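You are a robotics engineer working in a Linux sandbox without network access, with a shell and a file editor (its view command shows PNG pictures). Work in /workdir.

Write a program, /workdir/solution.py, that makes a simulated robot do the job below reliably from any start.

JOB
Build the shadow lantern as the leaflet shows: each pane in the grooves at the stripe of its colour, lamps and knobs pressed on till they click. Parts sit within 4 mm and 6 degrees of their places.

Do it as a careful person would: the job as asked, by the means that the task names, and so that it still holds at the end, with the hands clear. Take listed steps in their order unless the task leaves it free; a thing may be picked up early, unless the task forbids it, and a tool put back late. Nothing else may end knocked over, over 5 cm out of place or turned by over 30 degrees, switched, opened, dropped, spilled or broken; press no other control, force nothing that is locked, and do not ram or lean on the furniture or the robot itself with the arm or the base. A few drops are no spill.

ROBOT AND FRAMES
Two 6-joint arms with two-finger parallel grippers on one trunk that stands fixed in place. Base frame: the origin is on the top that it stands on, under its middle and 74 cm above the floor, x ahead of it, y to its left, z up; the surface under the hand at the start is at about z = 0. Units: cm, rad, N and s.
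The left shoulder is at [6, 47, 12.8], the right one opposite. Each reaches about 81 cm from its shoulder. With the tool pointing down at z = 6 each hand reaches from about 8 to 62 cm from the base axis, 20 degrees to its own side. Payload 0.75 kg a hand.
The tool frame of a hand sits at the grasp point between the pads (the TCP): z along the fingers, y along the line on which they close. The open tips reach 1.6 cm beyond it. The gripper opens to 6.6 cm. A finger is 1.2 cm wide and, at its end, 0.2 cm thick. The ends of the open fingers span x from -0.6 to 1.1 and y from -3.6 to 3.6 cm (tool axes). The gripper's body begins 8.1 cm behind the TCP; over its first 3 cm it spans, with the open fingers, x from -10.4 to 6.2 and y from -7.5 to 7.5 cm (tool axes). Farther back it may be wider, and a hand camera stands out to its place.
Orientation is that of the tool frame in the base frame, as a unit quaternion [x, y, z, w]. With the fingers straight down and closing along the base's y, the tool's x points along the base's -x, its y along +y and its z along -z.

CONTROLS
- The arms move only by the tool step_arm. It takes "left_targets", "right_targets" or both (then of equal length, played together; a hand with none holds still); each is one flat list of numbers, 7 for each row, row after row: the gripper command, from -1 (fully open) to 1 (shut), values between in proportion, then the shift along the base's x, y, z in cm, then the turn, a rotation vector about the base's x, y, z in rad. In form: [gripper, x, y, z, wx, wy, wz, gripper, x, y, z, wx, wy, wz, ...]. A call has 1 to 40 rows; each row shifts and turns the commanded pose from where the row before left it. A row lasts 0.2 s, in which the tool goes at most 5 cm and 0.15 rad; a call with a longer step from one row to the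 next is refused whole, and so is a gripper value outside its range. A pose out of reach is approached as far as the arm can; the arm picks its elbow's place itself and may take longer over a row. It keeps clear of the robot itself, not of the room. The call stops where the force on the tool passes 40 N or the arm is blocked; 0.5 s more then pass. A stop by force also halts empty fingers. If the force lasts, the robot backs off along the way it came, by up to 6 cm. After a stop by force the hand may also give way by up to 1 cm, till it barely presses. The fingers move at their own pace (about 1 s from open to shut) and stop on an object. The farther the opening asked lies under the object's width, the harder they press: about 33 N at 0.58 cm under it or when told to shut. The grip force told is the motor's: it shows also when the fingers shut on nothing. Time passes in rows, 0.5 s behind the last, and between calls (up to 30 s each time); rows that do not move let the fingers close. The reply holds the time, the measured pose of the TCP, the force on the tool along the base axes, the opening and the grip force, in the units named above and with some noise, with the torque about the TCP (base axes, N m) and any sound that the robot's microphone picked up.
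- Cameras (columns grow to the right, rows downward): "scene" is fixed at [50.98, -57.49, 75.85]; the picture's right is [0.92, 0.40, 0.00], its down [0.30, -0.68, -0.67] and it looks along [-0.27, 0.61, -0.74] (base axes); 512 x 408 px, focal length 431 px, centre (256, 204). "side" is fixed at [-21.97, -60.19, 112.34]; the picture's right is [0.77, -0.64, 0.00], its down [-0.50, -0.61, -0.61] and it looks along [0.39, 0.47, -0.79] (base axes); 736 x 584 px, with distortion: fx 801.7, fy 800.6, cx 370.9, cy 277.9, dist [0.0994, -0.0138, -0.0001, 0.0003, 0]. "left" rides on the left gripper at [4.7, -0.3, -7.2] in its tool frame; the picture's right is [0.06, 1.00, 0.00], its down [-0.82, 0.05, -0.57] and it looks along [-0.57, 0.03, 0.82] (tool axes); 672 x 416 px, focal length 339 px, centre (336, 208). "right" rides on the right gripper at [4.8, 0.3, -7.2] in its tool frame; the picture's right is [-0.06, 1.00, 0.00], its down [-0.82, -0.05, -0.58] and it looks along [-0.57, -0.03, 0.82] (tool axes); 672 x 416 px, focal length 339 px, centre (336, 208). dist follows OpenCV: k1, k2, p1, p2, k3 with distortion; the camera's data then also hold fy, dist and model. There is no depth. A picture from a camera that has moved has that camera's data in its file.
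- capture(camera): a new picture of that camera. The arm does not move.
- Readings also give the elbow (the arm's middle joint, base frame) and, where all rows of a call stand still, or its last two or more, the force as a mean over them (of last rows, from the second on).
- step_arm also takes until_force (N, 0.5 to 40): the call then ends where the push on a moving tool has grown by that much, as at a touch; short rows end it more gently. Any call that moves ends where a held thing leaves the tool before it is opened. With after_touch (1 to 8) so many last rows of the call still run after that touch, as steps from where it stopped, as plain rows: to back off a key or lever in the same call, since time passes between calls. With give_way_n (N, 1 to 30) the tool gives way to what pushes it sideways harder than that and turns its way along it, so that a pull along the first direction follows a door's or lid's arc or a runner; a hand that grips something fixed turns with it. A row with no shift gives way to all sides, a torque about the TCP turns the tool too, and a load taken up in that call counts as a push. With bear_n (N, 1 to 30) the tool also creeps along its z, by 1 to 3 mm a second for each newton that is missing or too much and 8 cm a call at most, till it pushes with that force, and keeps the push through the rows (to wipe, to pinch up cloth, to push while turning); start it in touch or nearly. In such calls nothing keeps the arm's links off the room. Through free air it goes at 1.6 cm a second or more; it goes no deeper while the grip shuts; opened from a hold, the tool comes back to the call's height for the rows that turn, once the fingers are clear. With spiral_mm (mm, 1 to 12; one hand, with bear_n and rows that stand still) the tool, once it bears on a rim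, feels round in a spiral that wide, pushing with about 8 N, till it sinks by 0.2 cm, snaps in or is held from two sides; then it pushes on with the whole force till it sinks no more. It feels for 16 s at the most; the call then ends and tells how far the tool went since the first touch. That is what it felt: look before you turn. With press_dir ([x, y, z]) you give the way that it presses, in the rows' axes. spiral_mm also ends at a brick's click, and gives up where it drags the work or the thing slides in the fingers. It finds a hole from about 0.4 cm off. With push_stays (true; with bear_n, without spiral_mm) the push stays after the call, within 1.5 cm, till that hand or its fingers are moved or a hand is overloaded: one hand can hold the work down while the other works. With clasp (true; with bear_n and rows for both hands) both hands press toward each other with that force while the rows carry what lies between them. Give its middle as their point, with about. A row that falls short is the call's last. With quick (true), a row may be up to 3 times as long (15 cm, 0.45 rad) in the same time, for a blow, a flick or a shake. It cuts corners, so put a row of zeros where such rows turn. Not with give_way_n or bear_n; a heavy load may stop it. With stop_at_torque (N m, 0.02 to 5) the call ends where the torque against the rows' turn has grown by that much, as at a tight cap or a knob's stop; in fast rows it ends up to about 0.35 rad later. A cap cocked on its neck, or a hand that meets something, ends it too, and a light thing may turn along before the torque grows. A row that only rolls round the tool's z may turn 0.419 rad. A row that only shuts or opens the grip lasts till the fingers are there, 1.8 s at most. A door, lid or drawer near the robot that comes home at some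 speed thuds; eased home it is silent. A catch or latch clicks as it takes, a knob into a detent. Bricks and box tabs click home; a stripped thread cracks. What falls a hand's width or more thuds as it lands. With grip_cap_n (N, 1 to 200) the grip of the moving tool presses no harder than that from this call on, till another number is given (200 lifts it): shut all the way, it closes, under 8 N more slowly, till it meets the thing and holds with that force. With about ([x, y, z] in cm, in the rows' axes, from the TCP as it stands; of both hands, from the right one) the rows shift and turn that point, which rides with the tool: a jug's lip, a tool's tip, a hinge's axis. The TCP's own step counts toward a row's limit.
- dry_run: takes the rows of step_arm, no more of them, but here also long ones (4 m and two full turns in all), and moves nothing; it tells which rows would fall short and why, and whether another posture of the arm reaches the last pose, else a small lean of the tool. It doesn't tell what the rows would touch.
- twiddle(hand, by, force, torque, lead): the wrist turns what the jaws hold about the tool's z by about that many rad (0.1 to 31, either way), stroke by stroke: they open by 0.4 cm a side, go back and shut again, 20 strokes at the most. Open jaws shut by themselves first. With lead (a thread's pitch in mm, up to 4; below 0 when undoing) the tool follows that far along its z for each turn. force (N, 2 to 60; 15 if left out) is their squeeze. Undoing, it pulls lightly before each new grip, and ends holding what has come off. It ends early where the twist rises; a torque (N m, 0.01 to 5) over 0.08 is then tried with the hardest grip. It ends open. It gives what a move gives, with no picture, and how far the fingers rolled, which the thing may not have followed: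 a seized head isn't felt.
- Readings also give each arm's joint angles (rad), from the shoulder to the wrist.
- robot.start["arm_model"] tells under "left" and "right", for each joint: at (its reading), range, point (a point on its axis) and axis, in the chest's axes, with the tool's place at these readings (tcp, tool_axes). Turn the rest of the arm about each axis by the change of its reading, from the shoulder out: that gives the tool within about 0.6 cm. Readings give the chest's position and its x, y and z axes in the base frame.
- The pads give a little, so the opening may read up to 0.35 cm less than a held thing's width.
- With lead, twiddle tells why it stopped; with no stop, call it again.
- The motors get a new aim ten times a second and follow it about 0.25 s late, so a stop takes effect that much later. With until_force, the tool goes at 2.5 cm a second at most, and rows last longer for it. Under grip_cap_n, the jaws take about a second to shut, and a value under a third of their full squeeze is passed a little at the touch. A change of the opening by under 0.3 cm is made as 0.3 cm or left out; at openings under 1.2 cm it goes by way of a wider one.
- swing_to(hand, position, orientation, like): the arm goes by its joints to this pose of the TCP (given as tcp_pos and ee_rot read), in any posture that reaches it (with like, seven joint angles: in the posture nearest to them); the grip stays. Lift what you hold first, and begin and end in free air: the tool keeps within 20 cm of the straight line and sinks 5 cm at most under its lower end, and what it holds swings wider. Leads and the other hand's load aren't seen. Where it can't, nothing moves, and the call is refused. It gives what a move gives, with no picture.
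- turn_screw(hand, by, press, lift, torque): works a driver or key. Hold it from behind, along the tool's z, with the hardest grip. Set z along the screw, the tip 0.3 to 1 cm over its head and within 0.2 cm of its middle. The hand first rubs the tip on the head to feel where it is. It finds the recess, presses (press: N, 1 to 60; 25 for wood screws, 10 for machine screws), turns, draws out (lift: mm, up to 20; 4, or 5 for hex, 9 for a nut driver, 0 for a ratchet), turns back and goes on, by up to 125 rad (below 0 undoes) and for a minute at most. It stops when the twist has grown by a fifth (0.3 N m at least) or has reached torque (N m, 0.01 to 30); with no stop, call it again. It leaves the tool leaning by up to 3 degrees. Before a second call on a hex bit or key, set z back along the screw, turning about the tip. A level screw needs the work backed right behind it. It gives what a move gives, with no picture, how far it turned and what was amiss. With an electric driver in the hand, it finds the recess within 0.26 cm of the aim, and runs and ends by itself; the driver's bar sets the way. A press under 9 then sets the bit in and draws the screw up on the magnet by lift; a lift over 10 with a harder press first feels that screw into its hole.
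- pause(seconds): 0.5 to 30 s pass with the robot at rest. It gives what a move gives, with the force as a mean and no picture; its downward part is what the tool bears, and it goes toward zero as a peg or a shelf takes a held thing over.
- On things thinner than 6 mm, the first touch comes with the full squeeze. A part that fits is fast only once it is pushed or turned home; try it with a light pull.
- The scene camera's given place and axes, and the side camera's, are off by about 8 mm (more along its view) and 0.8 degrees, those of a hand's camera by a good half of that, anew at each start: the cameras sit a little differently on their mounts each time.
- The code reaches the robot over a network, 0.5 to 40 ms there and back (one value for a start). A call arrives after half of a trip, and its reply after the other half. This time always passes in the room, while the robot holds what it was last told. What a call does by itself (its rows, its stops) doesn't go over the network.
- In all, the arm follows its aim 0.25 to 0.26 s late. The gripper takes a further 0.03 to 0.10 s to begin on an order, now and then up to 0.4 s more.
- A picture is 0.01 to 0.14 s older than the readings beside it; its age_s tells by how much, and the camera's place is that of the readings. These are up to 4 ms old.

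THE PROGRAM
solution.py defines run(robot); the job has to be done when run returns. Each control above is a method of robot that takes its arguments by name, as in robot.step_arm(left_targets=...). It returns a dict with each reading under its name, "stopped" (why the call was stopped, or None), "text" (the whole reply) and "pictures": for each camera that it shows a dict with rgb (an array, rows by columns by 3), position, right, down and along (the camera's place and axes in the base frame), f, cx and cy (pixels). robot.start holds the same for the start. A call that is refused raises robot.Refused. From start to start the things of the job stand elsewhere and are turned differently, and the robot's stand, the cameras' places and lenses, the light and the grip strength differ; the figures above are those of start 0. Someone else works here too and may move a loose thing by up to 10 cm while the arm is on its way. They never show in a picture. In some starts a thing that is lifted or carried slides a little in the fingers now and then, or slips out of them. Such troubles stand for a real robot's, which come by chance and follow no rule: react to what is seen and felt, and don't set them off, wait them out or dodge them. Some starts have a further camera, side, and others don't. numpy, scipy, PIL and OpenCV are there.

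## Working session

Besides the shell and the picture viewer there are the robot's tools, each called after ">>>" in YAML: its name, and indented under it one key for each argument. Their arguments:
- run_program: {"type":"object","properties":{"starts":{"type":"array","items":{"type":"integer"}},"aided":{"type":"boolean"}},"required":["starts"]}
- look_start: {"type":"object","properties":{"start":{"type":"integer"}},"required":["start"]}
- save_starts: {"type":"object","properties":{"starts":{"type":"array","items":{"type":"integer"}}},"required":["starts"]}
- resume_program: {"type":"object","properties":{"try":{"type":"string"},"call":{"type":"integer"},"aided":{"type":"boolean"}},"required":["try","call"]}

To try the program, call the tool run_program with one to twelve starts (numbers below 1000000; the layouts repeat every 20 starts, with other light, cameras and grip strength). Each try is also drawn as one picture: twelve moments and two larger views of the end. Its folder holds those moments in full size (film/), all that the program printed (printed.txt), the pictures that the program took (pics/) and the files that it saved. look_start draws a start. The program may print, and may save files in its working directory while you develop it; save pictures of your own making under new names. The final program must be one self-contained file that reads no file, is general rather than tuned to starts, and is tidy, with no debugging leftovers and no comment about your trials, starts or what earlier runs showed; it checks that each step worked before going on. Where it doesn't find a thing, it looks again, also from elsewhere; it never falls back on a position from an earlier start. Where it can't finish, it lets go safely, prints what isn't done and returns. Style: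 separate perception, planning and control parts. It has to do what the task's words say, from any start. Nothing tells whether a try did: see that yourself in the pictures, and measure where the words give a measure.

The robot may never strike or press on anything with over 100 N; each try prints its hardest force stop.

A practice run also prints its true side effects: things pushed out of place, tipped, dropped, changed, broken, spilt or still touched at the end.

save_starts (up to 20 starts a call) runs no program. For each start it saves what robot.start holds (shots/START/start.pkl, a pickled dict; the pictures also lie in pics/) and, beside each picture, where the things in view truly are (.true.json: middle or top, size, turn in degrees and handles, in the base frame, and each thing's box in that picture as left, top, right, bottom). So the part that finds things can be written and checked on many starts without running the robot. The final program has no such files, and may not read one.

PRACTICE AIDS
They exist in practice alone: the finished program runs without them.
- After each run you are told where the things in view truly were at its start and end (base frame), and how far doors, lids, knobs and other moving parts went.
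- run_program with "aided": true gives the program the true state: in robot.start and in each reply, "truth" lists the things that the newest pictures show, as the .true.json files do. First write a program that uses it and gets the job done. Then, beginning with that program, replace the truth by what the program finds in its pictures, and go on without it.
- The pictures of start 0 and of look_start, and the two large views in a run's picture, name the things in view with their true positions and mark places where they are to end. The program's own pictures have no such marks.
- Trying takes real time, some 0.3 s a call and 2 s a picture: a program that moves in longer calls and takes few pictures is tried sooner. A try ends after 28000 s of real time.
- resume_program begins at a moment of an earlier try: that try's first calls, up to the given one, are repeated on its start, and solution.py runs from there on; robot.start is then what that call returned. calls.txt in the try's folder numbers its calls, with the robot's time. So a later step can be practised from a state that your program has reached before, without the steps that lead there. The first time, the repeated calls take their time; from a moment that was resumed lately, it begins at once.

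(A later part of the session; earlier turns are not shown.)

View /workdir/v/b.png

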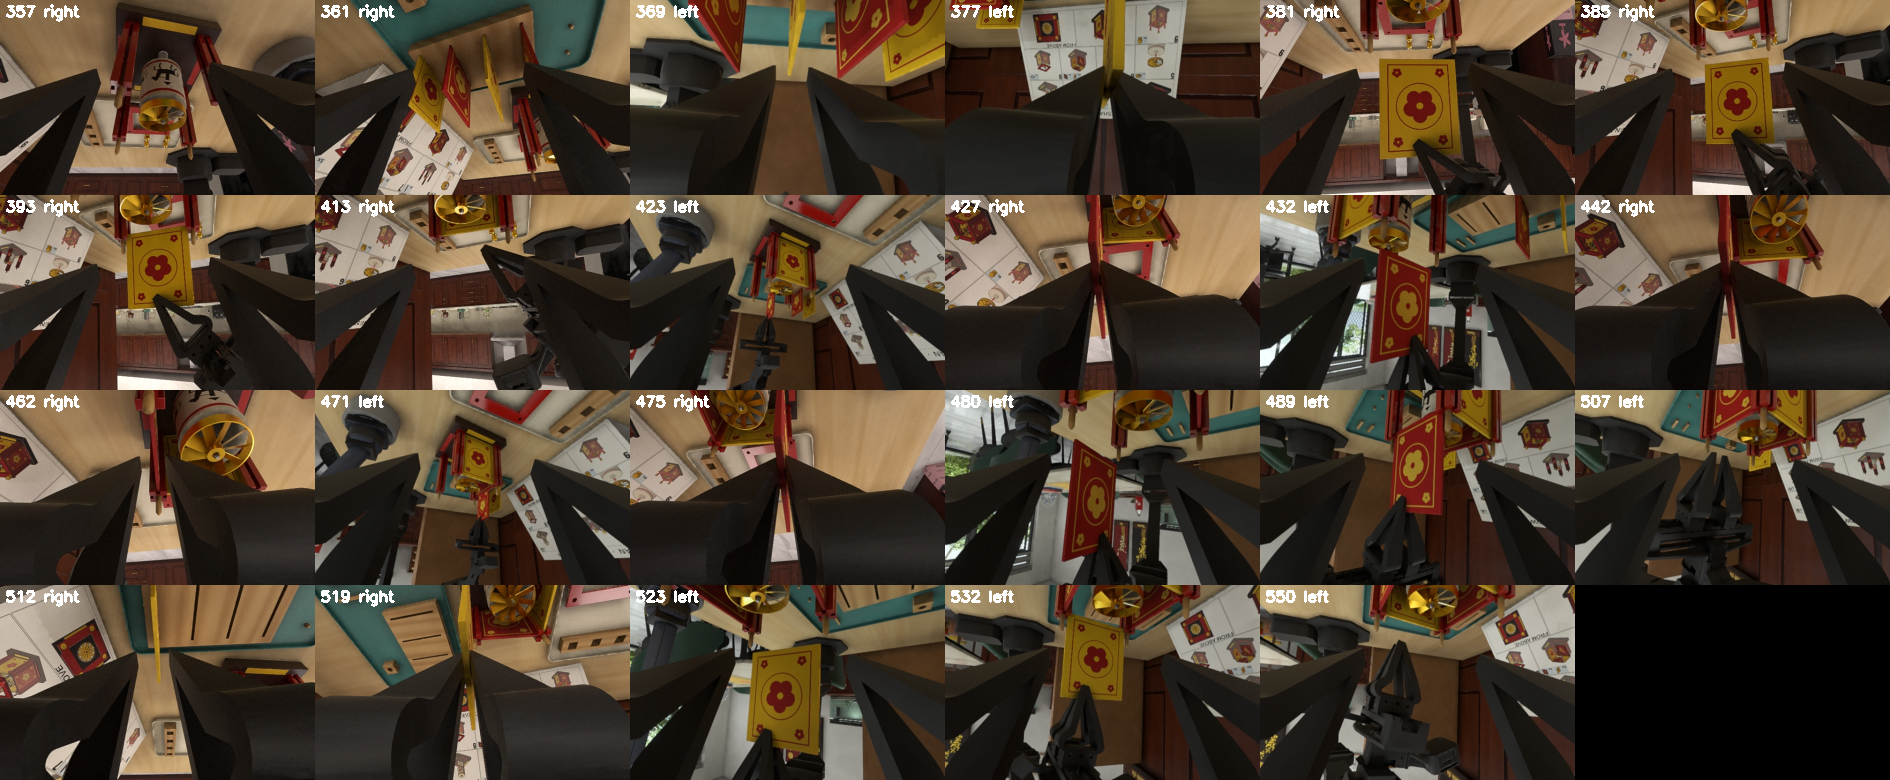

